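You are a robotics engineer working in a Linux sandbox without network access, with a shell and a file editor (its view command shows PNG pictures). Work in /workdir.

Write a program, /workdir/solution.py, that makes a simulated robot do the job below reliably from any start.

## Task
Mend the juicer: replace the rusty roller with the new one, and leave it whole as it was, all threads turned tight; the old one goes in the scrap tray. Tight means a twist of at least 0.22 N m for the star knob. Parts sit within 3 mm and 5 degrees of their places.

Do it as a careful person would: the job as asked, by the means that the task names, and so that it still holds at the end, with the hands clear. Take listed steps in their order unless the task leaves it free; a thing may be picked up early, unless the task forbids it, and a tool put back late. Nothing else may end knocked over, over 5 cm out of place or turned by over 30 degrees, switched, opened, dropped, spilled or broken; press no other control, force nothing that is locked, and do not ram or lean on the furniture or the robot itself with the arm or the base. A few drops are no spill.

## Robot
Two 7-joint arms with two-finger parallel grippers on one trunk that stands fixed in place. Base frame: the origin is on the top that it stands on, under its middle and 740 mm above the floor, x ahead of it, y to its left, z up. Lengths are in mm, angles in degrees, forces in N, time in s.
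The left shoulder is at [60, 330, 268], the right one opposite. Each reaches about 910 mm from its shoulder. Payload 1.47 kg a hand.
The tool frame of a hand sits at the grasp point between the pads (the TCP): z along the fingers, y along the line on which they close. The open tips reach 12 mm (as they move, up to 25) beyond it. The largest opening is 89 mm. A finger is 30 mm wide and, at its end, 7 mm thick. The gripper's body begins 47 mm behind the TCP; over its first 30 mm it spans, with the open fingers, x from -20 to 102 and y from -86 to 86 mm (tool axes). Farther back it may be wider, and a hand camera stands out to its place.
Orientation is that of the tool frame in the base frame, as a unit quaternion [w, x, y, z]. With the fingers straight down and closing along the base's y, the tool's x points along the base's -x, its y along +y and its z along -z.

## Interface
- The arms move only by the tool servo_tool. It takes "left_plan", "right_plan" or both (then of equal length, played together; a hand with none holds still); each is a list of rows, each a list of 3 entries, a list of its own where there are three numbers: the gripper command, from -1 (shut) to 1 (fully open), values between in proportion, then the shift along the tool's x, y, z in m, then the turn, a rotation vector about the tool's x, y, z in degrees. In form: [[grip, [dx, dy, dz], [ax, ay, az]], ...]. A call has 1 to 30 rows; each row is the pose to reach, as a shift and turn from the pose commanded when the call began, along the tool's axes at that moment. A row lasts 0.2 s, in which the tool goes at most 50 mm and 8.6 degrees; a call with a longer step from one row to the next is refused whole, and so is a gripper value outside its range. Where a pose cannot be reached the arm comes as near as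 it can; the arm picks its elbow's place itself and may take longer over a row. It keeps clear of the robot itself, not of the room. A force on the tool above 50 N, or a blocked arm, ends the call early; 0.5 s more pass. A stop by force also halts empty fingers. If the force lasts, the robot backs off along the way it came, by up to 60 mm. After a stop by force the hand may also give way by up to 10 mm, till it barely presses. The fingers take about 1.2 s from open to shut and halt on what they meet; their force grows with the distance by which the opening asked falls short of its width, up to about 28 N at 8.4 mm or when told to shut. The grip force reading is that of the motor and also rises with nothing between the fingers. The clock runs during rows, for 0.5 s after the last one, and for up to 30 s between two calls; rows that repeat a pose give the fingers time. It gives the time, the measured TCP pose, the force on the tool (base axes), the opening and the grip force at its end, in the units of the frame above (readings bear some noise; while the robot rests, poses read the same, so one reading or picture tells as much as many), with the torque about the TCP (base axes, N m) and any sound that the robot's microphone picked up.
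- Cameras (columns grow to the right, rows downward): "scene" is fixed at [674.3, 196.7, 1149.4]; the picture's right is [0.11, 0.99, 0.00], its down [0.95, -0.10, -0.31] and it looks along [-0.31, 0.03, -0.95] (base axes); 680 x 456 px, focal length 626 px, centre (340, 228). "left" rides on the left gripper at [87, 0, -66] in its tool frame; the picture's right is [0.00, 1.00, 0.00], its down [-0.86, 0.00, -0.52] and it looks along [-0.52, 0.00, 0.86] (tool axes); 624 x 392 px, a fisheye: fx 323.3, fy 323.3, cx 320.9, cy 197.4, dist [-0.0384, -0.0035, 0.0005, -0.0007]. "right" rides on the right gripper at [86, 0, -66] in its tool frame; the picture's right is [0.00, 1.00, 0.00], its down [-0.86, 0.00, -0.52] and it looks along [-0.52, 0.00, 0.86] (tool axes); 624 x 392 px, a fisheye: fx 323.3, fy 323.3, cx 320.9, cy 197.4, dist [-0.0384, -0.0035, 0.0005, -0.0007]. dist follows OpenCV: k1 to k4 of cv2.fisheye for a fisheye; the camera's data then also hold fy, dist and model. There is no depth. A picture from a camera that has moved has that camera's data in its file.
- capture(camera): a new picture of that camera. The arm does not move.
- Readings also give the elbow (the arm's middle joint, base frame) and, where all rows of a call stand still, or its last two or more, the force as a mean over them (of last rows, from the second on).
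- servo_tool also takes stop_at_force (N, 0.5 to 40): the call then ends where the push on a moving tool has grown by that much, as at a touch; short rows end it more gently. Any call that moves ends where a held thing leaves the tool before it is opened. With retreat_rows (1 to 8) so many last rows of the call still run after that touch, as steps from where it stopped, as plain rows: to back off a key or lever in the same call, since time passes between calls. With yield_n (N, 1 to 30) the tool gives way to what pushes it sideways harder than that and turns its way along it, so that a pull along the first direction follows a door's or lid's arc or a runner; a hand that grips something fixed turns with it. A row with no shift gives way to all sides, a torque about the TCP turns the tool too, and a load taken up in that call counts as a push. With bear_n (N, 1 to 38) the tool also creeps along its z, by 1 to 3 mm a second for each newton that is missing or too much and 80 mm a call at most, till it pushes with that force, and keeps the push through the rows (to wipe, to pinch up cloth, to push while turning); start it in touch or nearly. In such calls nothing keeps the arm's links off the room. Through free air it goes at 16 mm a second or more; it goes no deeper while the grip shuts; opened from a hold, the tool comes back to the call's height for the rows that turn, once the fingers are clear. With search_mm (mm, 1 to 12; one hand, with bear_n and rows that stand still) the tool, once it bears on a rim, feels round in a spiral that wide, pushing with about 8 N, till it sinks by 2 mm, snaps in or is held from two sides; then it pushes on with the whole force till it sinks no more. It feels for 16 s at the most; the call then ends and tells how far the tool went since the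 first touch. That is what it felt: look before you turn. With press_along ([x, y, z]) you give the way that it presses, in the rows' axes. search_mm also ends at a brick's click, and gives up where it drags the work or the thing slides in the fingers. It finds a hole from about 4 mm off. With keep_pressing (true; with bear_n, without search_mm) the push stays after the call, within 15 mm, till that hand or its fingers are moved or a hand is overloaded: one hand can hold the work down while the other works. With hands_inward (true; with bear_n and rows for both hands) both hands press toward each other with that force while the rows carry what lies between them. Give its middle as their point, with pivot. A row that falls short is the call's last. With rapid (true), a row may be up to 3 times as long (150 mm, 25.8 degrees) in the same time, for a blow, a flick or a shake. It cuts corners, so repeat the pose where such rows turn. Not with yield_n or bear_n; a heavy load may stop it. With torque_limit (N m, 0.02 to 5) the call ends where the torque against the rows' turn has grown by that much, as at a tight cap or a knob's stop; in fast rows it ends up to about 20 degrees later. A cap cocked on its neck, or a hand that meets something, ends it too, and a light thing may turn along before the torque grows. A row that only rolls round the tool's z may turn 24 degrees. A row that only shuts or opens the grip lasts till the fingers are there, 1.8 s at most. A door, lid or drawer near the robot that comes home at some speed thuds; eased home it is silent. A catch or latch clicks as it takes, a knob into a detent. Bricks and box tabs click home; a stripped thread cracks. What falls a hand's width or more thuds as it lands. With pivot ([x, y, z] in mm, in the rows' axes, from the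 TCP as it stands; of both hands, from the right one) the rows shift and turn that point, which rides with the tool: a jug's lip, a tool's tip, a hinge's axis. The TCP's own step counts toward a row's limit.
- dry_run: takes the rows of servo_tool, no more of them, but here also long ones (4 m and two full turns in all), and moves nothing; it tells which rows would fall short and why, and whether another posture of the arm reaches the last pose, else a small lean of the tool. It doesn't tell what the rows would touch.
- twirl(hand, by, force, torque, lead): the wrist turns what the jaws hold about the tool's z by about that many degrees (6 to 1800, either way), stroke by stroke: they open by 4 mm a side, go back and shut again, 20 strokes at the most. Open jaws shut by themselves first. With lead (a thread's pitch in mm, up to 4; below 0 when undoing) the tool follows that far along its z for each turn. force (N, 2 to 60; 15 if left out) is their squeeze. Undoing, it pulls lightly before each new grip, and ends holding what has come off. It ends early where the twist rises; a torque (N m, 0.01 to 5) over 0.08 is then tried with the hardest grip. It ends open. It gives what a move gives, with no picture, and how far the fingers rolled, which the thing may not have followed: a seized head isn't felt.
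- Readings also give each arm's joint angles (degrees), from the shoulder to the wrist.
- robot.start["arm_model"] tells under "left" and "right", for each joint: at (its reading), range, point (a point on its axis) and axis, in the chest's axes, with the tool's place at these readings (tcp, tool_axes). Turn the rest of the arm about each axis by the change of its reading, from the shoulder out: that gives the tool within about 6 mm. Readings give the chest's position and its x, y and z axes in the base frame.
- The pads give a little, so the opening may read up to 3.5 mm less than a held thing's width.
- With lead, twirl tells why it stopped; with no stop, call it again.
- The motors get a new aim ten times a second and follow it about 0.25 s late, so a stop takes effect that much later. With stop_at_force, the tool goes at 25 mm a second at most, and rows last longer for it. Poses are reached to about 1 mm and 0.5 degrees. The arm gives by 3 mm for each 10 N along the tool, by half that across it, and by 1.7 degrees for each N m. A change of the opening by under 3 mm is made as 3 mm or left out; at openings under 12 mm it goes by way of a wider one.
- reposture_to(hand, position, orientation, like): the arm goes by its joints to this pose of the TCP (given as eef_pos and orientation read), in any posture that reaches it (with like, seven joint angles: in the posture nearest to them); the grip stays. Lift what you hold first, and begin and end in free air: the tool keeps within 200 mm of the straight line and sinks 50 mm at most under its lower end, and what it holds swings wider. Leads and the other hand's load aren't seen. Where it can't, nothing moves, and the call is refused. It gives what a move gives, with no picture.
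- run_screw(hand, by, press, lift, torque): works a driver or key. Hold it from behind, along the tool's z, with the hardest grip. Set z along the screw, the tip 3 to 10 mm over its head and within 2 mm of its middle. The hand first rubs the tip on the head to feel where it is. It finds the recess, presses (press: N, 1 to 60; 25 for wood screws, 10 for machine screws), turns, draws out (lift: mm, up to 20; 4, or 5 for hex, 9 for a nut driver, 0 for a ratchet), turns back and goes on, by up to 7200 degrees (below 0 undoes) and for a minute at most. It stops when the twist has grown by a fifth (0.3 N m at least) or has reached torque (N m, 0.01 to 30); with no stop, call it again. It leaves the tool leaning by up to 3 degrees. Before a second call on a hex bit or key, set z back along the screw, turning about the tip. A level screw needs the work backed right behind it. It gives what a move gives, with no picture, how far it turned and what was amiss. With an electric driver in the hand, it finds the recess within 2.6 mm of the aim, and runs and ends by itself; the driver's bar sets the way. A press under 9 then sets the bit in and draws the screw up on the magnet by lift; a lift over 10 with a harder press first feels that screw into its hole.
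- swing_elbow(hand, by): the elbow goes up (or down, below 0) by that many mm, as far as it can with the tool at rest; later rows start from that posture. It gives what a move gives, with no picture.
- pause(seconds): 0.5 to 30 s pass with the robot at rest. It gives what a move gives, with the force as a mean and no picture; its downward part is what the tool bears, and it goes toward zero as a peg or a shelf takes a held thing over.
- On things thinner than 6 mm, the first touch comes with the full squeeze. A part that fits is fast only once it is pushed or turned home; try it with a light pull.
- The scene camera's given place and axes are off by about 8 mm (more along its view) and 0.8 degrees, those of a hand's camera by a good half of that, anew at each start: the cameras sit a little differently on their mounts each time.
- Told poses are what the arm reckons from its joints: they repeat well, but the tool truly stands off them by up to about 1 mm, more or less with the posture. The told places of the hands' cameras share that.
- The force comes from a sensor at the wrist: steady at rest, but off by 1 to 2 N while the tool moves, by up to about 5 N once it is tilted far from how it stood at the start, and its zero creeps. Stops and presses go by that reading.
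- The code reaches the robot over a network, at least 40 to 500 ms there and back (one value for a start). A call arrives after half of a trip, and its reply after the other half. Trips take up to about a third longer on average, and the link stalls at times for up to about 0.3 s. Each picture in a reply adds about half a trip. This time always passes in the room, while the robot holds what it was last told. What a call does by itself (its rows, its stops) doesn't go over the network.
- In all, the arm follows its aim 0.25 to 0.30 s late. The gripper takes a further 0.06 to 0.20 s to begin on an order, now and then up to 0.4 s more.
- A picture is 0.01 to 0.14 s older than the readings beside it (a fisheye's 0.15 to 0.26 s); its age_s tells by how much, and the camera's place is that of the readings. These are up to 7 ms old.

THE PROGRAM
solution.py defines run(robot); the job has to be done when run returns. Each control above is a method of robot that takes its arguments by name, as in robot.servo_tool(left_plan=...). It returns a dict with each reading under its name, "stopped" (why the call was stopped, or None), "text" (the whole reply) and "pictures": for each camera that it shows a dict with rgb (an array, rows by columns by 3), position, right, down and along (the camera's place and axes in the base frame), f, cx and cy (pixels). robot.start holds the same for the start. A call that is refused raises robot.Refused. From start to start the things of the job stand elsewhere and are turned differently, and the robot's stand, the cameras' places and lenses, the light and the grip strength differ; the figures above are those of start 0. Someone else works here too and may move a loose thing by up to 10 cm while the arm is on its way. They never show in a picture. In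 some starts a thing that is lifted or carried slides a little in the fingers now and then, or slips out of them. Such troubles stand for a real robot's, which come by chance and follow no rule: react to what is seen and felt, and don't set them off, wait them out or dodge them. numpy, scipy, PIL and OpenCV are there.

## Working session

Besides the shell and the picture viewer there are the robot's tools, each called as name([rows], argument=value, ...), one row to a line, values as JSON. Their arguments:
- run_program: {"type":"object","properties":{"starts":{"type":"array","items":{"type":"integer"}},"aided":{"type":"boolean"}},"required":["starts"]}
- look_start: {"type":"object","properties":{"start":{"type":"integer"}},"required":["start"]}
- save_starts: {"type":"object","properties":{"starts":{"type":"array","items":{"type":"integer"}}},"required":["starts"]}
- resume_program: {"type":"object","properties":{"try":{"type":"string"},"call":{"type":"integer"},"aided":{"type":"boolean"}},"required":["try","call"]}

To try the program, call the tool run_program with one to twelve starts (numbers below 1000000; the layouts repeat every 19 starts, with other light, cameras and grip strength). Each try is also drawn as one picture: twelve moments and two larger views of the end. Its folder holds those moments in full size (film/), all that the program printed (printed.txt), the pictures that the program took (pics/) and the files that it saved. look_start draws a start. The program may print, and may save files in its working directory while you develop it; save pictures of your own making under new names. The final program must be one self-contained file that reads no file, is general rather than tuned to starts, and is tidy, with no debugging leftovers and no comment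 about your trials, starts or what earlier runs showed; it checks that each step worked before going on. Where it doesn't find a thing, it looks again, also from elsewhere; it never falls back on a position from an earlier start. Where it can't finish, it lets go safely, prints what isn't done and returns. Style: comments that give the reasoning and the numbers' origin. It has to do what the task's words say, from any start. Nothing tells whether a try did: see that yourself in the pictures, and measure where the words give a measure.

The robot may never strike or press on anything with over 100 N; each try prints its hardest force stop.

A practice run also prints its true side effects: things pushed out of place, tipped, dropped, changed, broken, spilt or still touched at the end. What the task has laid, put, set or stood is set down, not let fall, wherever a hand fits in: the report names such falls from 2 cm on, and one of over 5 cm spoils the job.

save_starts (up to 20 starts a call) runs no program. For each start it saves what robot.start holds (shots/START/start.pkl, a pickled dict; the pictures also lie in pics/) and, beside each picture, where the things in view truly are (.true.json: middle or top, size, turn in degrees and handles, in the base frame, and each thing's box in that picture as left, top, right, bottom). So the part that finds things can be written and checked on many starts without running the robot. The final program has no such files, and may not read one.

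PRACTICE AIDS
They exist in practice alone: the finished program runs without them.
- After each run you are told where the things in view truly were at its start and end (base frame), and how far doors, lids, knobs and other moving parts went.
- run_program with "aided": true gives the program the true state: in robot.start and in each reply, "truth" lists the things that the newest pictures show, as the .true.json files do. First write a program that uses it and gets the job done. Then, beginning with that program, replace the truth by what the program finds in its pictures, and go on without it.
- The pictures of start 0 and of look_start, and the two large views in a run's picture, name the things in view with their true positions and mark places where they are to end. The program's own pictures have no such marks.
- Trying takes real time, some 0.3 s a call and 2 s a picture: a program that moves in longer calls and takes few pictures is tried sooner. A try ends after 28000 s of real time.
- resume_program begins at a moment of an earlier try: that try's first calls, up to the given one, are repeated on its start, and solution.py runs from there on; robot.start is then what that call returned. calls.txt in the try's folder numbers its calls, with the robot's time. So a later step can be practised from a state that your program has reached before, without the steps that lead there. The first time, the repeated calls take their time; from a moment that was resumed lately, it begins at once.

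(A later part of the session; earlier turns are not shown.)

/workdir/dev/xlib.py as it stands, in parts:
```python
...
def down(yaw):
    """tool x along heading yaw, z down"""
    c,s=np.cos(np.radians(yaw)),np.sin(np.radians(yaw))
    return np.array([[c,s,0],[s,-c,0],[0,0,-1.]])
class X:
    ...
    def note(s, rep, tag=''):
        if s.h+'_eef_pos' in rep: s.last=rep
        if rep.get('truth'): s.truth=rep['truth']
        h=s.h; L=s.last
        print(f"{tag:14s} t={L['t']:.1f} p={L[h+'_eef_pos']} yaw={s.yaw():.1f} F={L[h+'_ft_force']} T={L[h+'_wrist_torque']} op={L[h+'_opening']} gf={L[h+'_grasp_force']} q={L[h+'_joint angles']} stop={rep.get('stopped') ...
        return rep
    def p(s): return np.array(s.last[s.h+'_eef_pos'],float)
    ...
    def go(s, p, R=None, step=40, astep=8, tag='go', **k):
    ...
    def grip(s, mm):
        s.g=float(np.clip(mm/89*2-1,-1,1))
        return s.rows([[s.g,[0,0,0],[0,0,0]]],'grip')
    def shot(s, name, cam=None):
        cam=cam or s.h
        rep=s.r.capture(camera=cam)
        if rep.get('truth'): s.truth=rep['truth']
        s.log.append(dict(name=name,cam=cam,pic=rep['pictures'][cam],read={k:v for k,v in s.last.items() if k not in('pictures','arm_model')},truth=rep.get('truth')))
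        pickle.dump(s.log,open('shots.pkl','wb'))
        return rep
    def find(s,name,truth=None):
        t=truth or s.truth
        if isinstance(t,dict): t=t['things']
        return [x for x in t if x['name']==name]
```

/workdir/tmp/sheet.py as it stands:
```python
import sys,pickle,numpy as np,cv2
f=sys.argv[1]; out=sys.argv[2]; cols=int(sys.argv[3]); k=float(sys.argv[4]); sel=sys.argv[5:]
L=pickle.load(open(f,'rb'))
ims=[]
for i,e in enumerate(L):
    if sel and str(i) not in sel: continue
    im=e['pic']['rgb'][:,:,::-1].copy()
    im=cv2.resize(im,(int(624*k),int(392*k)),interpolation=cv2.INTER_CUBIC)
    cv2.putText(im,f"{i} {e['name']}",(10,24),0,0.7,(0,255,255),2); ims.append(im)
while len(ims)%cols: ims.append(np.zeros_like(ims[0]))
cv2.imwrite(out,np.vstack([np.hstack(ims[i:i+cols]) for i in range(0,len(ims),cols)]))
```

View /workdir/tmp/a.png

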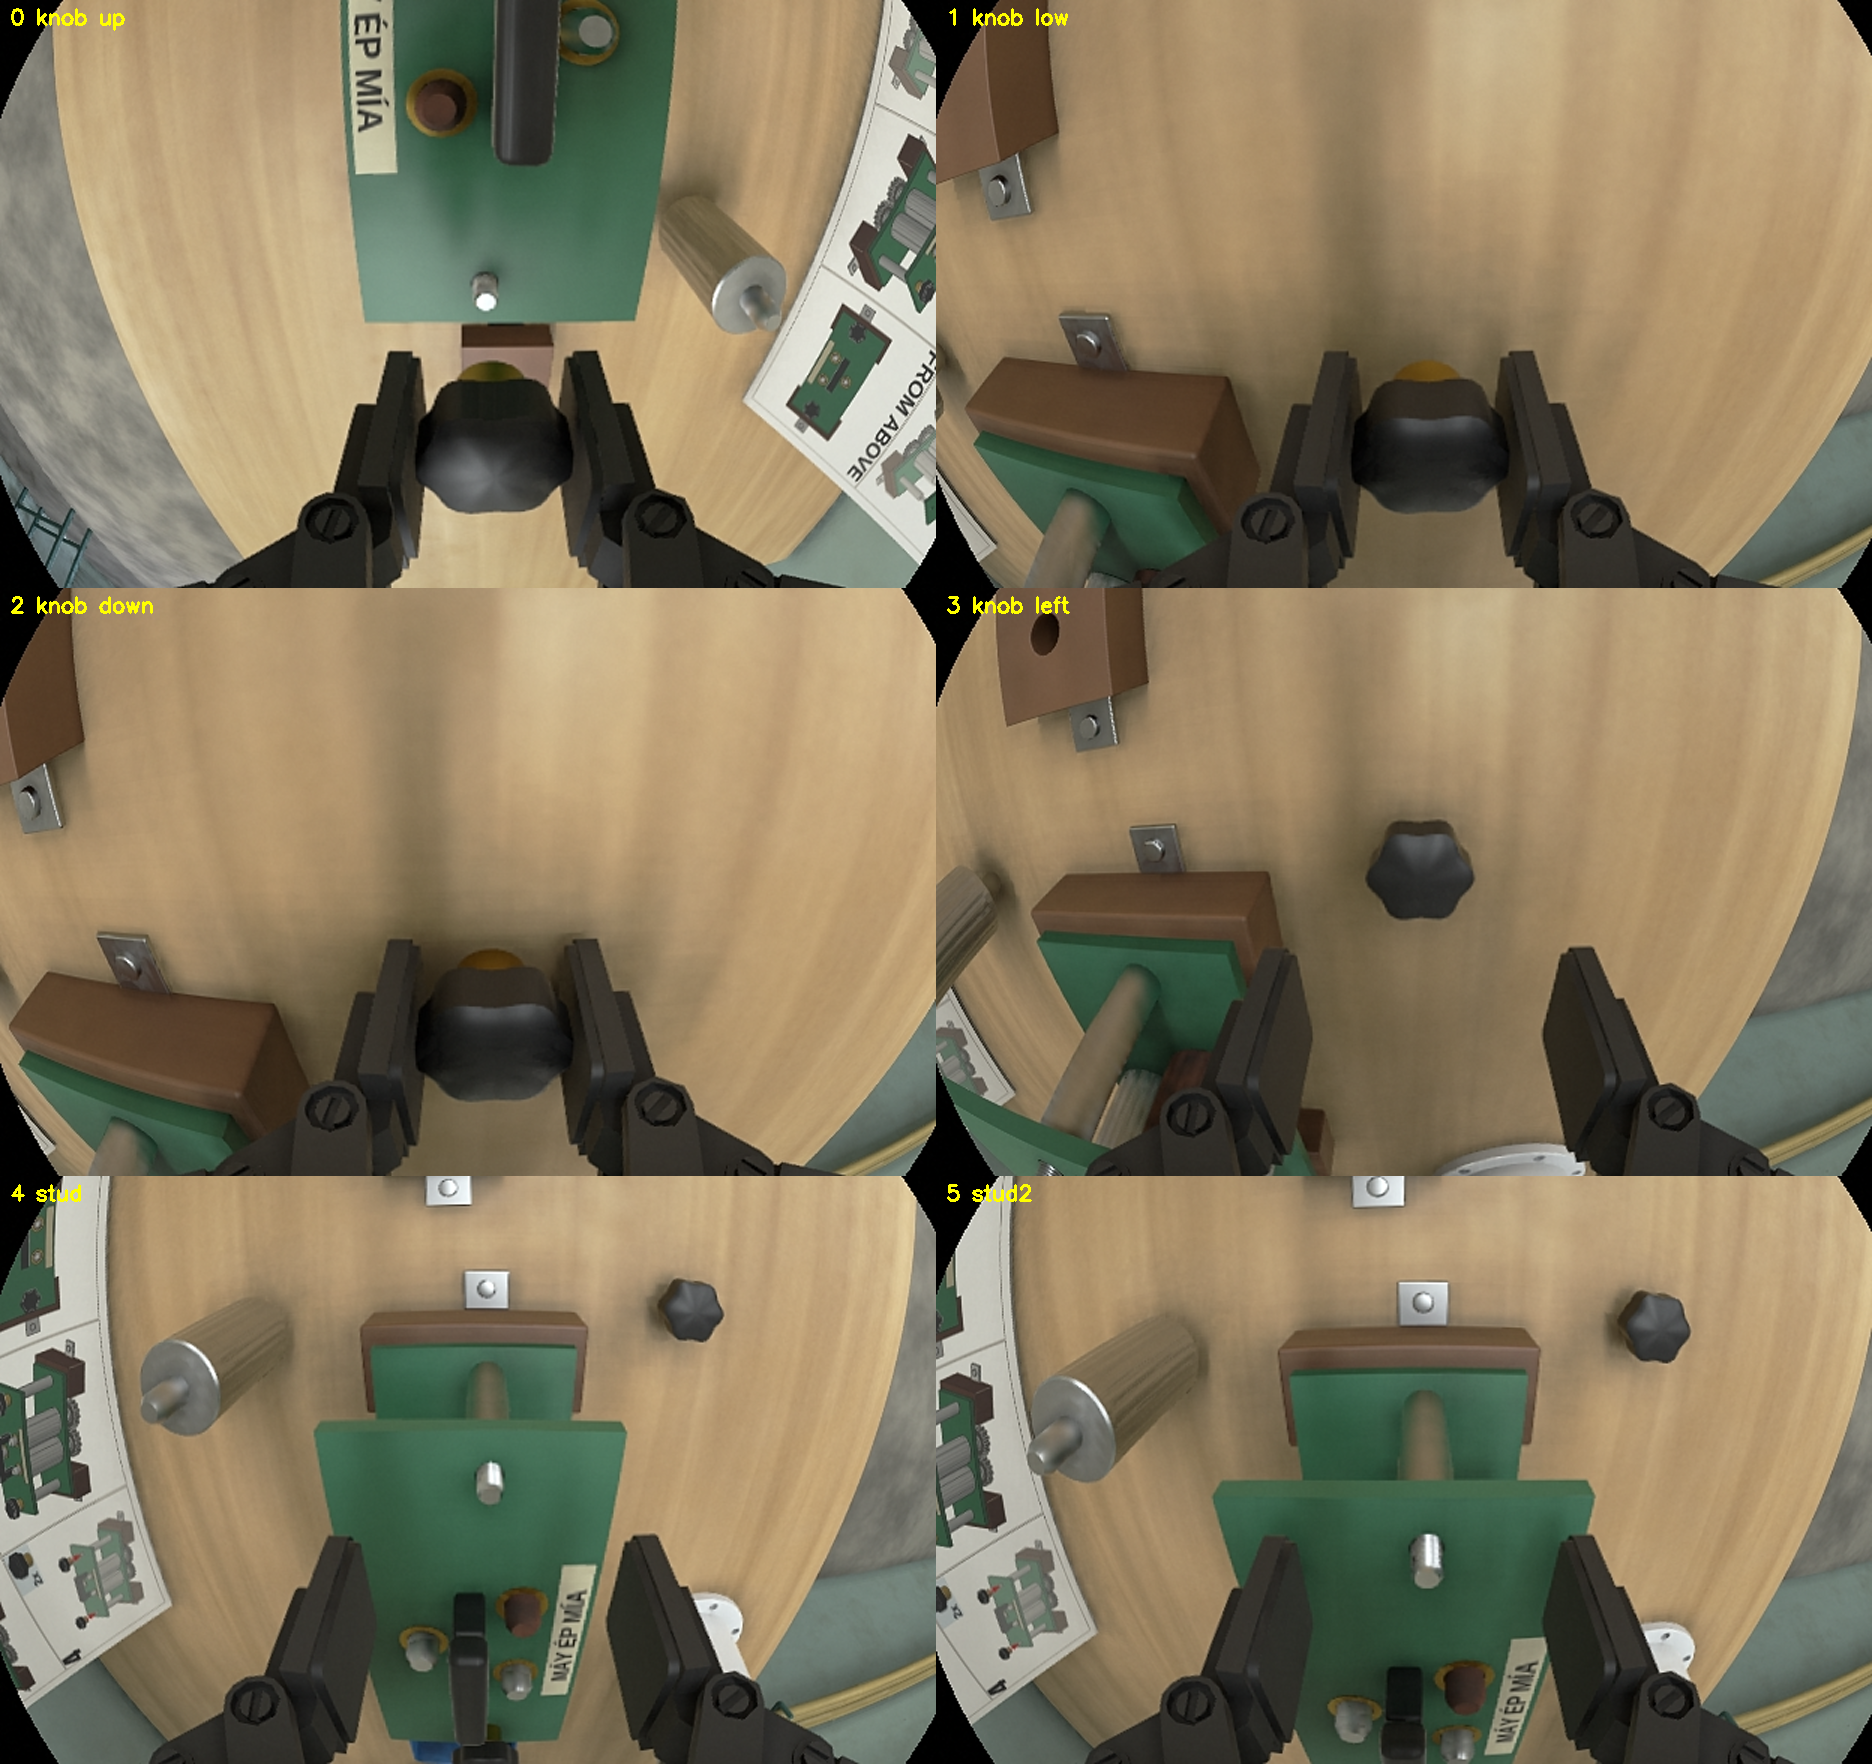

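```bash
cd /workdir; python3 - <<'E'
s=open('dev/xlib.py').read()
s=s.replace("""q={L[h+'_joint angles']} stop={rep.get('stopped')} pics={list(rep.get('pictures',{}))}")""","""q={np.round(L[h+'_joint angles']).astype(int)} stop={rep.get('stopped')}")""")
s+='''
    def fine(s,p,R,n=3,tol=0.3):
        s.go(p,R)
        for i in range(n):
            if np.linalg.norm(s.p()-p)<tol: break
            s.go(p,R,tag='fine')
    def tr(s,*names):
        for n in names:
            for t in s.find(n): print('   TRUTH',t['name'],t.get('centre'),t.get('yaw'),t.get('tilt'))
'''
open('dev/xlib.py','w').write(s)
E
cat > dev/e3.py <<'E'
def run(robot):
    S=robot.start
    hand='right'
    x=X(robot,hand); x.g=-1
    c=np.array([311,-325.5,0]); u=np.array([.7071,-.7071,0]); v=np.array([.7071,.7071,0])
    J=lambda a,b,z: c+a*u+b*v+np.array([0,0,z])
    x.note(S)
    x.go(x.p()+[0,0,4],step=1,stop_at_force=12); x.shot('pull')
    if x.p()[2]<165:
        r=x.note(robot.twirl(hand=hand,by=-900,lead=-1.25,force=30,torque=1.0),'twirl')
    x.go(x.p()+[0,0,50],step=10); x.shot('knob up'); x.tr('star knob')
    x.go(x.p(),down(-45))
    x.go(J(170,-110,220),down(-45)); x.go(J(170,-110,45),down(-45))
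    x.go(J(170,-110,20),down(-45),step=3,stop_at_force=4)
    x.grip(60); x.go(J(170,-110,220))
    # plate
    x.go(J(0,6.4,240),down(-45)); x.grip(40); x.shot('plate a')
    x.fine(J(0,6.4,190),down(-45)); x.shot('plate b')
    x.fine(J(0,6.4,166),down(-45)); x.shot('plate c')
    x.grip(0); x.shot('plate d')
    x.go(x.p()+[0,0,8],step=2); r=x.note(robot.pause(seconds=0.6)); print(r['right_mean force']); x.shot('plate e')
    x.go(x.p()+[0,0,30],step=4); r=x.note(robot.pause(seconds=0.6)); print(r['right_mean force']); x.shot('plate f'); x.tr('green cheek plate','roller','rusty roller'); x.shot('s','scene')
    x.go(J(20,-150,205)); x.go(J(20,-150,60));  x.go(J(20,-150,30),step=3,stop_at_force=5); x.shot('plate down')
    x.grip(40); x.go(J(20,-150,140)); x.shot('plate left'); x.tr('green cheek plate'); x.go(J(20,-150,240))
    # rusty
    x.go(J(23.5,-13.6,240),down(-75)); x.grip(56); x.shot('open a')
    x.fine(J(23.5,-13.6,175),down(-75)); x.shot('open b')
    x.fine(J(23.5,-13.6,140),down(-75)); x.shot('open c')
    x.go(J(23.5,-13.6,114),down(-75),step=4,stop_at_force=8); x.shot('open d')
    x.grip(0); x.shot('gripped')
    x.go(x.p()+[0,0,10],step=2); r=x.note(robot.pause(seconds=0.6)); print(r['right_mean force'])
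    x.go(x.p()+[0,0,25],step=4); r=x.note(robot.pause(seconds=0.6)); print(r['right_mean force']); x.shot('lifted'); x.tr('roller','rusty roller'); x.shot('s','scene')
    x.go(x.p()+[0,0,110]); x.shot('high')
E
cat dev/xlib.py dev/e3.py > solution.py
```

```text
(no output)
```

resume_program(try="003_start4", call=94, aided=true)

```text
start 4: the program ran to its end; ended at 498 s after 66 calls; force stops 6, the hardest at 80 N; side effects: none; picture: runs/004_start4/film.png
truly, at the start (base frame, mm): roller middle [285.0, -318.0, 82.0], turned -45.0 degrees; roller middle [478.0, -310.0, 62.0], turned -65.0 degrees; roller middle [330.0, -306.0, 82.0], turned -45.0 degrees; green cheek plate middle [316.0, -321.0, 145.0], turned -45.0 degrees; star knob middle [252.0, -266.0, 145.0], turned -45.0 degrees; star knob middle [370.0, -385.0, 145.0], turned -45.0 degrees; rusty roller middle [318.0, -352.0, 82.0], turned -45.0 degrees; cane scrap top [141.0, -127.0, 4.0], turned -45.0 degrees; leaflet middle [625.0, -125.0, 133.0], turned -54.0 degrees; scrap tray middle [141.0, -127.0, 18.0], turned -45.0 degrees
truly, at the end (base frame, mm): roller middle [280.0, -321.0, 84.0], turned -42.0 degrees; roller middle [478.0, -310.0, 62.0], turned -65.0 degrees; roller middle [330.0, -307.0, 82.0], turned -45.0 degrees; green cheek plate middle [298.0, -331.0, 162.0], turned -57.0 degrees; star knob middle [252.0, -266.0, 151.0], turned 128.0 degrees; star knob middle [319.0, -488.0, 14.0], turned 136.0 degrees; rusty roller middle [318.0, -351.0, 82.0], turned -45.0 degrees; cane scrap top [141.0, -127.0, 4.0], turned -45.0 degrees; leaflet middle [625.0, -125.0, 133.0], turned -54.0 degrees; scrap tray middle [141.0, -127.0, 18.0], turned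 -45.0 degrees
ngs are from after the stop); the commanded pose is now the measured one
fine           t=476.4 p=[322.2, -350.9, 172.1] yaw=-75.0 F=[-1.6, -0.3, 2.0] T=[-0.03, -0.04, -0.03] op=57.2 gf=0.1 q=[-21 -42  17 160  12  60  61] stop=stopped in row 1 (right hand): the held thing left the tool; the commanded pose is now the measured one
fine           t=477.6 p=[324.9, -351.4, 170.4] yaw=-75.1 F=[-2.1, -0.1, 6.1] T=[-0.1, 0.03, 0.0] op=58.7 gf=0.7 q=[-21 -42  17 161  12  59  61] stop=stopped in row 1 (right hand): the force on the tool passed its limit at 63 N (the readings are from after the stop); the commanded pose is now the measured one
fine           t=479.1 p=[320.1, -352.9, 143.9] yaw=-75.3 F=[-2.2, -3.0, 14.1] T=[-0.06, 0.02, -0.09] op=81.2 gf=10.6 q=[-21 -40  16 164  14  54  59] stop=None
go             t=480.8 p=[320.4, -352.6, 146.8] yaw=-75.0 F=[-4.5, -0.2, 8.4] T=[-0.05, 0.02, 0.04] op=80.1 gf=11.3 q=[-21 -40  16 164  13  54  59] stop=stopped in row 3 (right hand): the force on the tool changed by as much as was asked; the commanded pose now lies on the row's line, as far along as the tool got
grip           t=487.0 p=[320.5, -352.6, 146.8] yaw=-75.0 F=[-4.5, -0.4, 8.2] T=[-0.01, 0.02, 0.05] op=79.6 gf=12.0 q=[-21 -40  16 164  13  54  59] stop=None
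go             t=489.9 p=[321.6, -352.8, 159.5] yaw=-74.8 F=[-5.1, -1.1, 14.0] T=[-0.11, 0.02, 0.06] op=67.5 gf=12.3 q=[-21 -42  16 163  13  57  59] stop=None
               t=491.3 p=[321.6, -352.7, 159.5] yaw=-74.8 F=[-5.0, -1.4, 14.2] T=[-0.07, 0.01, 0.05] op=67.5 gf=12.0 q=[-21 -42  16 163  13  57  59] stop=None
[-5.0, -1.23, 14.17]
go             t=493.9 p=[319.4, -353.3, 183.9] yaw=-74.1 F=[-12.2, -0.6, 11.6] T=[0.22, -0.74, 0.54] op=20.0 gf=28.0 q=[-20 -46  14 161  12  61  58] stop=stopped in row 7 (right hand): the held thing left the tool; the commanded pose is now the measured one
               t=495.3 p=[319.5, -353.4, 183.8] yaw=-74.1 F=[-12.2, -0.5, 11.6] T=[0.21, -0.76, 0.53] op=20.0 gf=27.7 q=[-20 -46  14 161  12  61  58] stop=None
[-12.21, -0.49, 11.61]
   TRUTH roller [282.0, -320.0, 83.0] -42.0 4
   TRUTH roller [478.0, -310.0, 62.0] -65.0 0
   TRUTH roller [330.0, -306.0, 82.0] -45.0 1
   TRUTH rusty roller [318.0, -351.0, 82.0] -45.0 0
go             t=497.6 p=[323.1, -353.4, 288.9] yaw=-75.1 F=[-0.3, 0.1, -0.2] T=[0.0, -0.02, 0.0] op=0.0 gf=22.4 q=[-22 -46  12 144   9  80  60] stop=stopped in row 3 (right hand): the held thing left the tool; the commanded pose is now the measured one
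```

```bash
cd /workdir; cut -c1-250 runs/004_start4/printed.txt | head -32
```

```text
               t=342.2 p=[252.0, -266.4, 159.9] yaw=-135.2 F=[-0.2, 0.0, -0.1] T=[0.01, -0.01, 0.0] op=45.5 gf=0.1 q=[-18 -67  34 169  32  77 124] stop=None
go             t=344.6 p=[251.7, -266.0, 160.9] yaw=-135.1 F=[2.9, 1.9, -7.8] T=[0.04, -0.06, 0.01] op=34.1 gf=27.7 q=[-18 -67  34 168  32  77 124] stop=None
twirl          t=413.2 p=[251.4, -266.0, 164.8] yaw=44.9 F=[-0.2, -0.1, 0.0] T=[0.03, -0.01, 0.0] op=50.4 gf=0.1 q=[ 19 -58   0 170   0  68 -26] stop=None
go             t=415.1 p=[251.4, -266.1, 214.8] yaw=44.9 F=[-0.1, 0.0, 0.2] T=[0.01, -0.01, -0.01] op=0.0 gf=22.7 q=[ 19 -60   0 162   0  77 -26] stop=stopped in row 5 (right hand): the held thing left the tool; the commanded pose is now the measured
   TRUTH star knob [252.0, -266.0, 151.0] 136.0 0
   TRUTH star knob [319.0, -488.0, 14.0] 136.0 0
go             t=418.8 p=[251.3, -265.8, 214.9] yaw=-45.0 F=[-0.1, 0.0, 0.0] T=[0.01, 0.01, 0.0] op=0.0 gf=23.3 q=[ -6 -63  19 162  17  80  45] stop=None
go             t=421.9 p=[353.3, -522.9, 219.2] yaw=-44.8 F=[-0.4, 0.0, -0.3] T=[0.02, -0.05, 0.0] op=0.0 gf=22.6 q=[-25 -22  -8 140  -3  62  14] stop=None
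go             t=423.8 p=[353.8, -523.5, 45.1] yaw=-45.3 F=[-0.1, 0.3, 0.1] T=[-0.03, -0.01, -0.01] op=0.0 gf=23.1 q=[-24   0 -10 153   0  27  12] stop=None
go             t=426.6 p=[354.0, -523.9, 24.1] yaw=-44.8 F=[0.2, -0.1, 0.3] T=[0.01, 0.02, -0.01] op=0.0 gf=22.7 q=[-24   4  -9 153   2  23  10] stop=stopped in row 9 (right hand): the force on the tool changed by as much as was asked; the commanded 
grip           t=428.8 p=[353.3, -523.8, 24.2] yaw=-44.8 F=[-0.1, -0.1, -0.1] T=[0.02, -0.01, 0.0] op=59.6 gf=0.0 q=[-24   4  -9 154   2  23  10] stop=None
go             t=431.4 p=[353.3, -523.6, 219.2] yaw=-44.8 F=[0.0, 0.0, 0.0] T=[0.0, 0.03, 0.0] op=59.6 gf=0.0 q=[-24 -23  -8 140  -4  62  14] stop=None
go             t=433.5 p=[316.3, -320.9, 239.7] yaw=-45.2 F=[-0.2, -0.1, -0.1] T=[0.02, -0.03, -0.01] op=59.6 gf=0.1 q=[-12 -46  11 152   8  74  39] stop=None
grip           t=435.0 p=[316.5, -321.2, 239.7] yaw=-45.2 F=[-0.3, 0.0, -0.3] T=[0.02, -0.03, -0.01] op=39.6 gf=0.1 q=[-12 -46  11 152   8  74  39] stop=None
go             t=436.6 p=[315.9, -320.7, 189.8] yaw=-45.2 F=[-0.1, 0.1, 0.0] T=[0.0, 0.0, 0.0] op=39.6 gf=0.1 q=[-12 -44  13 159  10  64  39] stop=None
fine           t=437.6 p=[315.8, -320.8, 190.0] yaw=-44.7 F=[-0.1, 0.1, -0.1] T=[-0.01, -0.01, 0.0] op=39.6 gf=0.2 q=[-11 -44  12 159  10  64  38] stop=None
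fine           t=438.6 p=[314.8, -321.1, 190.8] yaw=-45.2 F=[-0.2, 0.1, 0.0] T=[0.01, -0.02, -0.01] op=39.6 gf=0.2 q=[-12 -44  13 159   9  65  39] stop=None
fine           t=439.6 p=[315.8, -320.8, 189.5] yaw=-45.2 F=[0.0, -0.1, 0.0] T=[0.02, 0.0, 0.0] op=39.6 gf=0.2 q=[-12 -44  12 159  10  64  39] stop=None
go             t=441.1 p=[316.1, -320.7, 167.7] yaw=-44.7 F=[-0.6, -0.3, 3.7] T=[0.07, -0.05, 0.0] op=39.6 gf=0.2 q=[-11 -42  13 162  10  60  38] stop=None
fine           t=442.2 p=[316.2, -320.2, 167.7] yaw=-45.0 F=[-1.3, 1.2, 5.9] T=[0.16, -0.09, 0.05] op=40.0 gf=1.1 q=[-11 -42  13 162  10  60  38] stop=None
fine           t=443.2 p=[316.6, -320.6, 167.7] yaw=-44.9 F=[-1.3, 2.9, 9.2] T=[0.23, -0.12, 0.05] op=40.5 gf=2.0 q=[-11 -42  13 162  10  60  38] stop=None
fine           t=444.2 p=[316.0, -321.0, 167.6] yaw=-44.9 F=[-1.0, 3.7, 12.2] T=[0.34, -0.19, 0.05] op=40.5 gf=2.7 q=[-11 -43  13 162  10  60  38] stop=None
grip           t=446.5 p=[315.9, -321.4, 166.0] yaw=-45.0 F=[1.7, 3.1, 7.7] T=[0.18, -0.1, 0.0] op=13.6 gf=27.3 q=[-11 -42  13 162  10  60  39] stop=None
go             t=448.7 p=[315.1, -321.1, 166.9] yaw=-45.0 F=[6.8, 5.1, -7.0] T=[0.17, -0.3, 0.0] op=13.6 gf=28.2 q=[-11 -42  13 162  10  60  39] stop=None
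               t=450.1 p=[315.1, -321.1, 166.9] yaw=-45.0 F=[7.3, 4.8, -6.9] T=[0.14, -0.3, 0.01] op=13.6 gf=27.8 q=[-11 -42  13 162  10  60  39] stop=None
[7.44, 4.55, -6.67]
go             t=452.8 p=[309.6, -319.6, 187.4] yaw=-46.2 F=[-0.6, 13.2, -18.7] T=[0.18, -0.5, -0.6] op=14.3 gf=27.7 q=[-11 -45  13 160  10  66  40] stop=None
               t=454.3 p=[309.5, -319.6, 187.5] yaw=-46.2 F=[-1.0, 13.4, -18.4] T=[0.17, -0.51, -0.62] op=14.3 gf=28.2 q=[-11 -45  13 160  10  66  40] stop=None
[-1.02, 13.36, -18.5]
   TRUTH green cheek plate [310.0, -320.0, 164.0] -47.0 10
   TRUTH roller [284.0, -319.0, 82.0] -45.0 1
   TRUTH roller [478.0, -310.0, 62.0] -65.0 0
```

View /workdir/runs/004_start4/film.png

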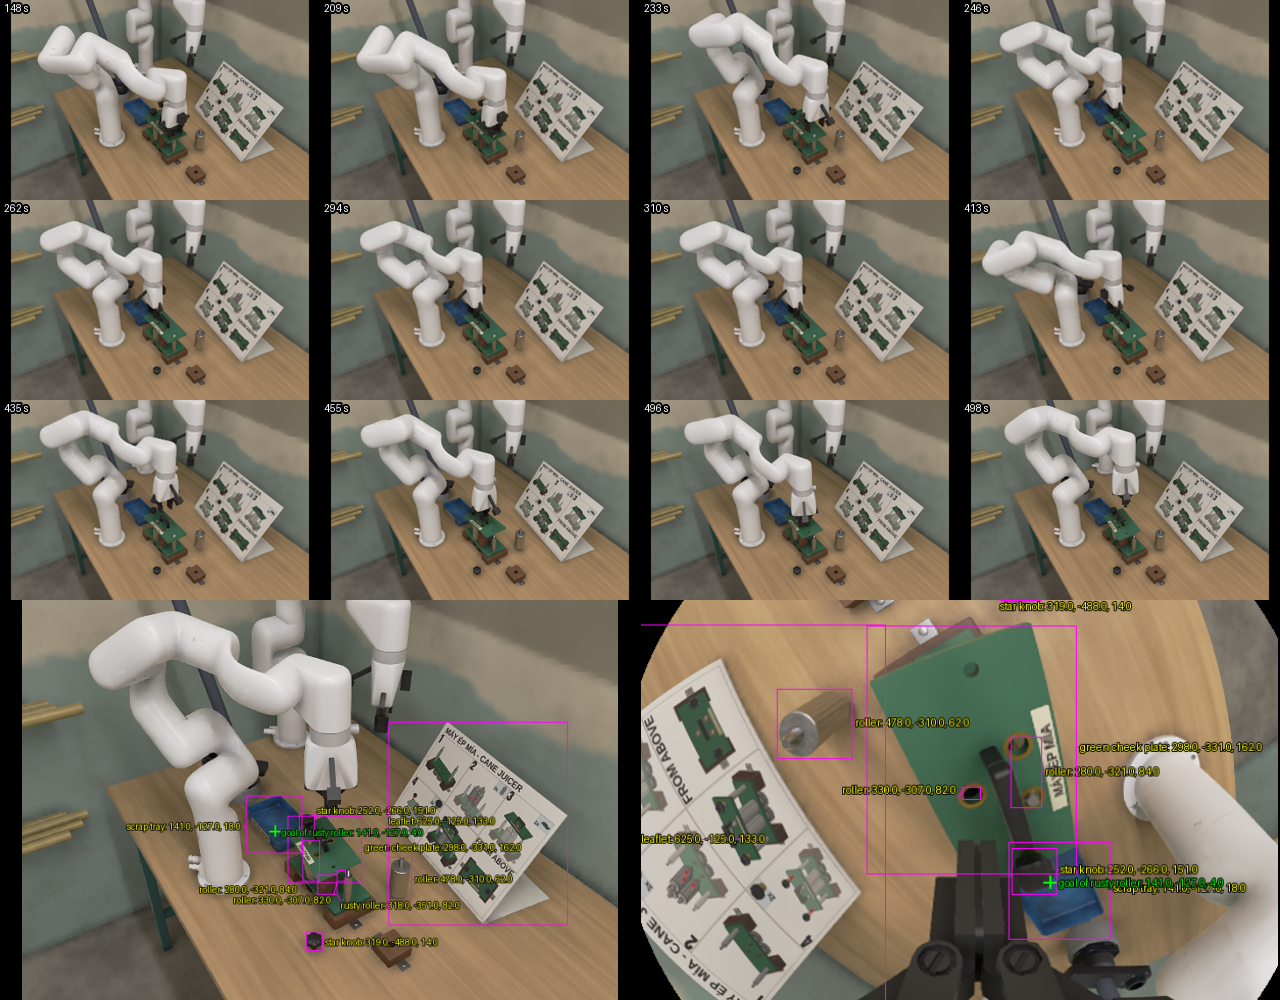

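```bash
cd /workdir; cat > dev/e3.py <<'E'
def run(robot):
    S=robot.start
    hand='right'
    x=X(robot,hand); x.grip(46)
    c=np.array([311,-325.5,0]); u=np.array([.7071,-.7071,0]); v=np.array([.7071,.7071,0])
    J=lambda a,b,z: c+a*u+b*v+np.array([0,0,z])
    z=160
    x.go(J(-84,0,z),down(-165)); 
    for i in range(8):
        x.grip(0)
        n=13; A=300; rows=[[-1,[0,0,-1.0*A*k/n/360/1000],[0,0,-A*k/n]] for k in range(1,n+1)]
        x.rows(rows,'turn'); z+=A/360
        z0=x.p()[2]
        r=x.rows([[-1,[0,0,-.003],[0,0,0]]]*3,'pull')
        if x.p()[2]-z0>1.5: break
        rows=[[0.05,[0,0,.003],[0,0,0]]]*4+[[0.05,[0,0,0.003],[0,0,A*k/n]] for k in range(1,n+1)]
        x.g=0.05; x.rows(rows,'back'); x.go(J(-84,0,z),down(-165))
    else: return
    x.go(x.p()+[0,0,50],step=10); x.shot('knob up'); x.tr('star knob')
    x.go(x.p(),down(45)); x.go(x.p(),down(-45))
    x.go(J(170,-110,220),down(-45)); x.go(J(170,-110,45),down(-45))
    x.go(J(170,-110,20),down(-45),step=3,stop_at_force=4)
    x.grip(60); x.go(J(170,-110,220))
    # plate
    x.go(J(0,6.4,240),down(-45)); x.grip(40); x.shot('plate a')
    x.go(J(0,6.4,190),down(-45)); x.shot('plate b')
    x.go(J(0,6.4,171),down(-45)); x.shot('plate c')
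    x.grip(0); x.shot('plate d')
    x.go(x.p()+[0,0,8],step=2); r=x.note(robot.pause(seconds=0.6)); print(r['right_mean force']); x.shot('plate e')
    if r['right_mean force'][2]<-12: return
    x.go(x.p()+[0,0,30],step=4); r=x.note(robot.pause(seconds=0.6)); print(r['right_mean force']); x.shot('plate f'); x.tr('green cheek plate','roller','rusty roller'); x.shot('s','scene')
    x.go(J(20,-150,210)); x.go(J(20,-150,60));  x.go(J(20,-150,30),step=3,stop_at_force=5); x.shot('plate down')
    x.grip(40); x.go(J(20,-150,140)); x.shot('plate left'); x.tr('green cheek plate'); x.go(J(20,-150,240))
    # rusty
    x.go(J(23.5,-13.6,240),down(-75)); x.grip(56); x.shot('open a')
    x.go(J(23.5,-13.6,175),down(-75)); x.shot('open b')
    x.go(J(23.5,-13.6,150),down(-75)); x.shot('open c')
    r=x.go(J(23.5,-13.6,120),down(-75),step=4,stop_at_force=8); x.shot('open d')
    if r['stopped']: return
    x.grip(0); x.shot('gripped')
    x.go(x.p()+[0,0,10],step=2); r=x.note(robot.pause(seconds=0.6)); print(r['right_mean force'])
    x.go(x.p()+[0,0,25],step=4); r=x.note(robot.pause(seconds=0.6)); print(r['right_mean force']); x.shot('lifted'); x.tr('roller','rusty roller'); x.shot('s','scene')
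    x.go(x.p()+[0,0,110]); x.shot('high')
E
cat dev/xlib.py dev/e3.py > solution.py
```

```text
(no output)
```

resume_program(try="003_start4", call=94, aided=true)

```text
start 4: the program ran to its end; ended at 456 s after 72 calls; force stops 0; side effects: cane roller worn is still touched; picture: runs/005_start4/film.png
truly, at the start (base frame, mm): roller middle [285.0, -318.0, 82.0], turned -45.0 degrees; roller middle [478.0, -310.0, 62.0], turned -65.0 degrees; roller middle [330.0, -306.0, 82.0], turned -45.0 degrees; green cheek plate middle [316.0, -321.0, 145.0], turned -45.0 degrees; star knob middle [252.0, -266.0, 145.0], turned -45.0 degrees; star knob middle [370.0, -385.0, 145.0], turned -45.0 degrees; rusty roller middle [318.0, -352.0, 82.0], turned -45.0 degrees; cane scrap top [141.0, -127.0, 4.0], turned -45.0 degrees; leaflet middle [625.0, -125.0, 133.0], turned -54.0 degrees; scrap tray middle [141.0, -127.0, 18.0], turned -45.0 degrees
truly, at the end (base frame, mm): roller middle [285.0, -318.0, 82.0], turned -45.0 degrees; roller middle [478.0, -310.0, 62.0], turned -65.0 degrees; roller middle [330.0, -306.0, 82.0], turned -45.0 degrees; green cheek plate middle [221.0, -448.0, 36.0], turned -45.0 degrees; star knob middle [355.0, -524.0, 14.0], turned -104.0 degrees; star knob middle [327.0, -495.0, 15.0], turned 135.0 degrees; rusty roller middle [318.0, -351.0, 226.0], turned -45.0 degrees; cane scrap top [141.0, -127.0, 4.0], turned -45.0 degrees; leaflet middle [625.0, -125.0, 133.0], turned -54.0 degrees; scrap tray middle [141.0, -127.0, 18.0], turned -45.0 degrees
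 got
grip           t=429.6 p=[220.5, -447.0, 61.7] yaw=-45.4 F=[-0.2, 0.0, -0.2] T=[0.0, -0.02, -0.01] op=40.5 gf=0.1 q=[-17 -45 -32 181 -32  45  29] stop=None
go             t=430.9 p=[219.1, -445.2, 140.1] yaw=-45.4 F=[0.0, -0.1, -0.1] T=[0.02, 0.0, -0.02] op=40.5 gf=0.1 q=[-14 -63 -24 174 -23  68  29] stop=None
   TRUTH green cheek plate [221.0, -448.0, 36.0] -45.0 8
go             t=432.8 p=[218.5, -446.0, 240.1] yaw=-45.4 F=[-0.2, -0.1, -0.1] T=[0.02, -0.02, 0.0] op=40.5 gf=0.0 q=[-10 -64 -18 158 -16  85  29] stop=None
go             t=435.2 p=[318.0, -353.6, 240.5] yaw=-75.0 F=[-0.2, 0.2, -0.1] T=[-0.03, -0.02, -0.01] op=40.5 gf=0.0 q=[ -8 -44   2 152   2  73  68] stop=None
grip           t=436.6 p=[318.1, -353.6, 240.4] yaw=-75.1 F=[0.0, 0.3, -0.1] T=[-0.04, 0.02, -0.01] op=56.3 gf=0.1 q=[ -8 -44   2 152   2  73  68] stop=None
go             t=438.2 p=[317.3, -351.1, 175.7] yaw=-75.0 F=[-0.1, -0.2, 0.1] T=[0.04, 0.01, -0.01] op=56.3 gf=0.1 q=[ -8 -42   3 161   2  61  68] stop=None
go             t=439.8 p=[318.4, -351.8, 149.2] yaw=-74.6 F=[-0.2, 0.0, 0.0] T=[-0.01, -0.01, -0.01] op=56.3 gf=0.1 q=[ -8 -38   3 164   2  55  68] stop=None
go             t=442.7 p=[317.5, -352.0, 120.1] yaw=-75.0 F=[0.0, 0.0, -0.1] T=[0.01, 0.01, -0.01] op=56.3 gf=0.0 q=[ -8 -34   3 167   2  48  68] stop=None
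grip           t=445.2 p=[317.8, -352.1, 120.5] yaw=-75.0 F=[0.4, -0.5, -0.1] T=[0.07, -0.06, -0.03] op=43.6 gf=27.7 q=[ -8 -35   3 166   2  48  68] stop=None
go             t=447.4 p=[318.0, -351.4, 129.8] yaw=-75.0 F=[-0.3, 0.1, -5.1] T=[-0.01, -0.03, -0.01] op=43.6 gf=27.4 q=[ -8 -36   3 166   2  50  68] stop=None
               t=448.7 p=[318.0, -351.4, 129.6] yaw=-75.0 F=[-0.2, 0.1, -5.1] T=[-0.01, -0.03, -0.01] op=43.6 gf=27.6 q=[ -8 -36   3 166   2  50  68] stop=None
[-0.22, 0.02, -5.1]
go             t=450.9 p=[317.5, -351.9, 154.9] yaw=-75.0 F=[-0.1, 0.0, -5.2] T=[0.02, -0.01, -0.01] op=43.6 gf=27.3 q=[ -8 -39   3 163   2  56  68] stop=None
               t=452.3 p=[317.5, -351.8, 154.7] yaw=-75.0 F=[-0.2, 0.0, -5.2] T=[0.02, -0.02, 0.0] op=43.6 gf=27.0 q=[ -8 -39   3 163   2  56  68] stop=None
[-0.11, -0.02, -5.16]
   TRUTH roller [285.0, -318.0, 82.0] -45.0 0
   TRUTH roller [478.0, -310.0, 62.0] -65.0 0
   TRUTH roller [330.0, -306.0, 82.0] -45.0 0
   TRUTH rusty roller [318.0, -352.0, 116.0] -45.0 0
go             t=455.4 p=[318.3, -351.0, 264.8] yaw=-75.0 F=[0.0, 0.1, -5.2] T=[0.0, 0.01, 0.0] op=43.6 gf=27.4 q=[ -7 -44   2 148   2  77  69] stop=None
```

```bash
cd /workdir; cut -c1-200 runs/005_start4/printed.txt | head -46; tail -3 runs/005_start4/calls.txt; python3 tmp/sheet.py runs/005_start4/shots.pkl tmp/a.png 3 1.0 2 3 4 6 7 8 9 10 11 13 15 17
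```

```text
grip           t=343.2 p=[251.9, -266.3, 159.8] yaw=-135.0 F=[-0.3, 0.2, 0.1] T=[-0.01, -0.02, -0.01] op=45.5 gf=0.0 q=[-18 -67  34 169  32  77 124] stop=None
go             t=344.8 p=[252.0, -266.0, 160.1] yaw=-165.1 F=[0.0, 0.0, -0.3] T=[0.02, 0.0, -0.01] op=45.5 gf=0.1 q=[-24 -72  39 168  37  81 149] stop=None
grip           t=346.4 p=[251.7, -266.0, 159.9] yaw=-165.1 F=[-0.3, 0.8, 0.4] T=[0.02, 0.03, 0.02] op=33.7 gf=27.8 q=[-24 -72  39 168  37  81 149] stop=None
turn           t=349.8 p=[251.5, -265.9, 161.2] yaw=135.0 F=[-0.9, 0.9, 0.3] T=[-0.01, 0.02, -0.03] op=33.7 gf=27.5 q=[ 44 -62 -25 169 -23  72 -96] stop=None
pull           t=351.2 p=[251.5, -265.9, 161.2] yaw=134.9 F=[3.4, 1.3, -7.1] T=[-0.02, -0.07, 0.02] op=33.7 gf=28.2 q=[ 44 -62 -25 169 -23  72 -96] stop=None
back           t=355.4 p=[251.5, -265.7, 160.9] yaw=-164.9 F=[0.0, 0.1, 0.2] T=[-0.01, 0.02, 0.0] op=46.0 gf=0.2 q=[-24 -72  40 168  37  81 149] stop=None
go             t=356.4 p=[251.8, -266.2, 160.4] yaw=-164.9 F=[-0.1, 0.1, 0.0] T=[-0.01, 0.0, 0.0] op=46.0 gf=0.0 q=[-24 -71  39 168  37  81 148] stop=None
grip           t=358.1 p=[251.8, -266.1, 160.5] yaw=-164.9 F=[-0.1, 0.5, 0.4] T=[-0.02, 0.0, -0.02] op=34.1 gf=28.4 q=[-24 -71  39 168  37  81 148] stop=None
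turn           t=361.5 p=[251.5, -265.9, 161.7] yaw=135.0 F=[-0.9, 1.1, 0.4] T=[-0.03, 0.02, 0.02] op=34.1 gf=27.6 q=[ 44 -62 -25 169 -23  72 -96] stop=None
pull           t=362.8 p=[251.5, -265.8, 161.7] yaw=134.9 F=[3.5, 0.9, -7.1] T=[0.06, -0.09, 0.03] op=34.1 gf=28.2 q=[ 44 -62 -25 169 -23  72 -96] stop=None
back           t=367.1 p=[251.7, -266.0, 161.4] yaw=-165.3 F=[0.1, 0.1, -0.2] T=[0.01, 0.02, 0.0] op=46.4 gf=0.0 q=[-25 -72  39 168  38  82 148] stop=None
go             t=368.1 p=[251.7, -266.0, 161.4] yaw=-164.6 F=[0.1, 0.1, 0.0] T=[0.0, 0.02, -0.01] op=46.4 gf=0.1 q=[-24 -72  39 168  37  81 148] stop=None
grip           t=369.7 p=[251.8, -266.0, 161.6] yaw=-164.6 F=[-0.3, 0.2, 0.4] T=[0.0, -0.02, 0.0] op=34.1 gf=28.1 q=[-24 -72  39 168  37  81 148] stop=None
turn           t=373.1 p=[251.7, -266.0, 162.7] yaw=135.4 F=[-0.4, 1.3, 0.1] T=[-0.03, 0.0, 0.01] op=34.1 gf=27.3 q=[ 44 -62 -25 169 -23  72 -96] stop=None
pull           t=374.4 p=[251.6, -266.0, 162.7] yaw=135.2 F=[3.7, 1.4, -6.9] T=[0.01, -0.08, 0.01] op=34.1 gf=27.5 q=[ 44 -62 -25 169 -23  72 -96] stop=None
back           t=378.7 p=[251.7, -266.0, 162.5] yaw=-165.1 F=[-0.1, 0.0, 0.0] T=[0.02, -0.01, 0.0] op=46.4 gf=0.0 q=[-24 -72  40 168  38  82 148] stop=None
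go             t=379.7 p=[251.5, -266.1, 162.2] yaw=-164.9 F=[-0.2, 0.0, 0.1] T=[0.01, -0.02, 0.0] op=46.4 gf=0.1 q=[-25 -72  39 168  38  82 148] stop=None
grip           t=381.3 p=[251.6, -266.1, 162.3] yaw=-164.8 F=[-0.8, 0.1, 0.5] T=[-0.02, -0.02, 0.02] op=33.7 gf=27.7 q=[-25 -72  39 167  37  82 148] stop=None
turn           t=384.7 p=[251.6, -266.3, 163.1] yaw=135.3 F=[-0.1, 0.7, 0.2] T=[-0.02, 0.0, 0.01] op=33.7 gf=28.1 q=[ 44 -63 -25 169 -23  72 -96] stop=None
pull           t=386.1 p=[251.6, -266.2, 166.0] yaw=135.2 F=[-0.1, 0.1, -0.5] T=[-0.02, 0.0, 0.0] op=33.7 gf=28.1 q=[ 44 -63 -25 169 -23  73 -96] stop=None
go             t=388.2 p=[251.0, -266.5, 216.3] yaw=135.2 F=[-0.1, 0.2, -0.5] T=[-0.02, 0.0, 0.0] op=33.7 gf=28.0 q=[ 46 -64 -21 161 -19  82 -96] stop=None
   TRUTH star knob [251.0, -267.0, 205.0] 76.0 0
   TRUTH star knob [319.0, -488.0, 14.0] 136.0 0
go             t=391.8 p=[251.9, -266.6, 216.7] yaw=45.0 F=[-0.3, 0.0, -0.4] T=[0.01, -0.02, -0.01] op=33.7 gf=28.1 q=[ 21 -59  -2 162  -2  77 -25] stop=None
go             t=395.0 p=[251.3, -266.8, 216.7] yaw=-44.9 F=[-0.1, 0.2, -0.5] T=[-0.01, 0.0, -0.01] op=33.7 gf=28.1 q=[ -5 -62  17 162  16  80  46] stop=None
go             t=397.4 p=[353.1, -524.6, 219.9] yaw=-45.3 F=[-0.1, 0.2, -0.6] T=[-0.03, -0.01, 0.0] op=33.7 gf=28.1 q=[-23 -23 -10 140  -4  62  16] stop=None
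go             t=399.1 p=[352.6, -522.4, 44.6] yaw=-44.8 F=[-0.5, 0.2, -0.6] T=[-0.02, -0.04, -0.01] op=33.7 gf=28.3 q=[-22   0 -12 153   0  27  12] stop=None
go             t=401.9 p=[354.6, -523.4, 25.1] yaw=-44.8 F=[-0.3, 0.2, 0.3] T=[0.02, 0.0, -0.01] op=33.7 gf=28.0 q=[-21   4 -12 154   1  23  11] stop=stopped in row 9 (right hand): the force on the to
grip           t=403.5 p=[354.6, -523.4, 25.1] yaw=-44.8 F=[0.0, 0.0, 0.0] T=[0.01, 0.02, 0.0] op=60.5 gf=0.1 q=[-21   4 -12 154   1  23  11] stop=None
go             t=405.3 p=[353.0, -523.6, 220.0] yaw=-44.8 F=[-0.3, 0.0, 0.0] T=[-0.01, -0.03, 0.0] op=60.1 gf=0.0 q=[-22 -23 -10 141  -5  62  16] stop=None
go             t=407.4 p=[316.0, -320.7, 240.1] yaw=-45.3 F=[0.0, 0.1, -0.1] T=[-0.01, 0.01, 0.0] op=60.5 gf=0.1 q=[-10 -46  10 152   7  74  40] stop=None
grip           t=409.2 p=[316.3, -321.0, 240.2] yaw=-45.3 F=[-0.1, 0.1, -0.4] T=[0.0, -0.01, 0.0] op=40.5 gf=0.0 q=[-10 -46  10 152   7  74  40] stop=None
go             t=410.8 p=[315.3, -320.6, 189.8] yaw=-44.8 F=[-0.1, 0.1, -0.1] T=[-0.02, 0.0, 0.0] op=40.5 gf=0.2 q=[-10 -44  11 159   8  65  39] stop=None
go             t=412.4 p=[315.9, -321.2, 171.4] yaw=-45.3 F=[-0.1, 0.3, 0.1] T=[-0.04, -0.01, -0.01] op=40.5 gf=0.1 q=[-10 -42  11 161   9  61  40] stop=None
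grip           t=414.7 p=[316.0, -321.2, 171.4] yaw=-45.3 F=[0.6, 0.3, 0.0] T=[0.0, 0.06, 0.02] op=14.1 gf=27.9 q=[-10 -42  11 161   9  61  40] stop=None
go             t=416.6 p=[316.0, -321.1, 177.8] yaw=-45.3 F=[1.0, -0.1, -4.6] T=[0.04, -0.05, 0.03] op=14.1 gf=27.9 q=[-10 -43  11 161   9  62  40] stop=None
               t=418.0 p=[316.0, -321.0, 177.8] yaw=-45.3 F=[0.7, 0.3, -4.5] T=[-0.01, -0.03, 0.02] op=14.1 gf=28.0 q=[-10 -43  11 161   8  62  40] stop=None
[0.83, 0.19, -4.47]
go             t=420.9 p=[315.9, -321.2, 209.5] yaw=-45.4 F=[0.1, 0.0, -4.4] T=[0.01, 0.03, -0.01] op=14.1 gf=27.9 q=[-10 -45  10 156   8  68  40] stop=None
               t=422.3 p=[315.9, -321.2, 209.4] yaw=-45.4 F=[0.0, 0.0, -4.4] T=[0.01, 0.01, -0.01] op=14.1 gf=28.3 q=[-10 -45  10 156   8  68  40] stop=None
[-0.05, 0.04, -4.46]
   TRUTH green cheek plate [315.0, -321.0, 183.0] -45.0 0
   TRUTH roller [285.0, -318.0, 82.0] -45.0 0
   TRUTH roller [478.0, -310.0, 62.0] -65.0 0
   TRUTH roller [330.0, -306.0, 82.0] -45.0 0
   TRUTH rusty roller [318.0, -352.0, 82.0] -45.0 0
164 452.9 s capture
165 455.4 s servo_tool
166 455.7 s capture
```

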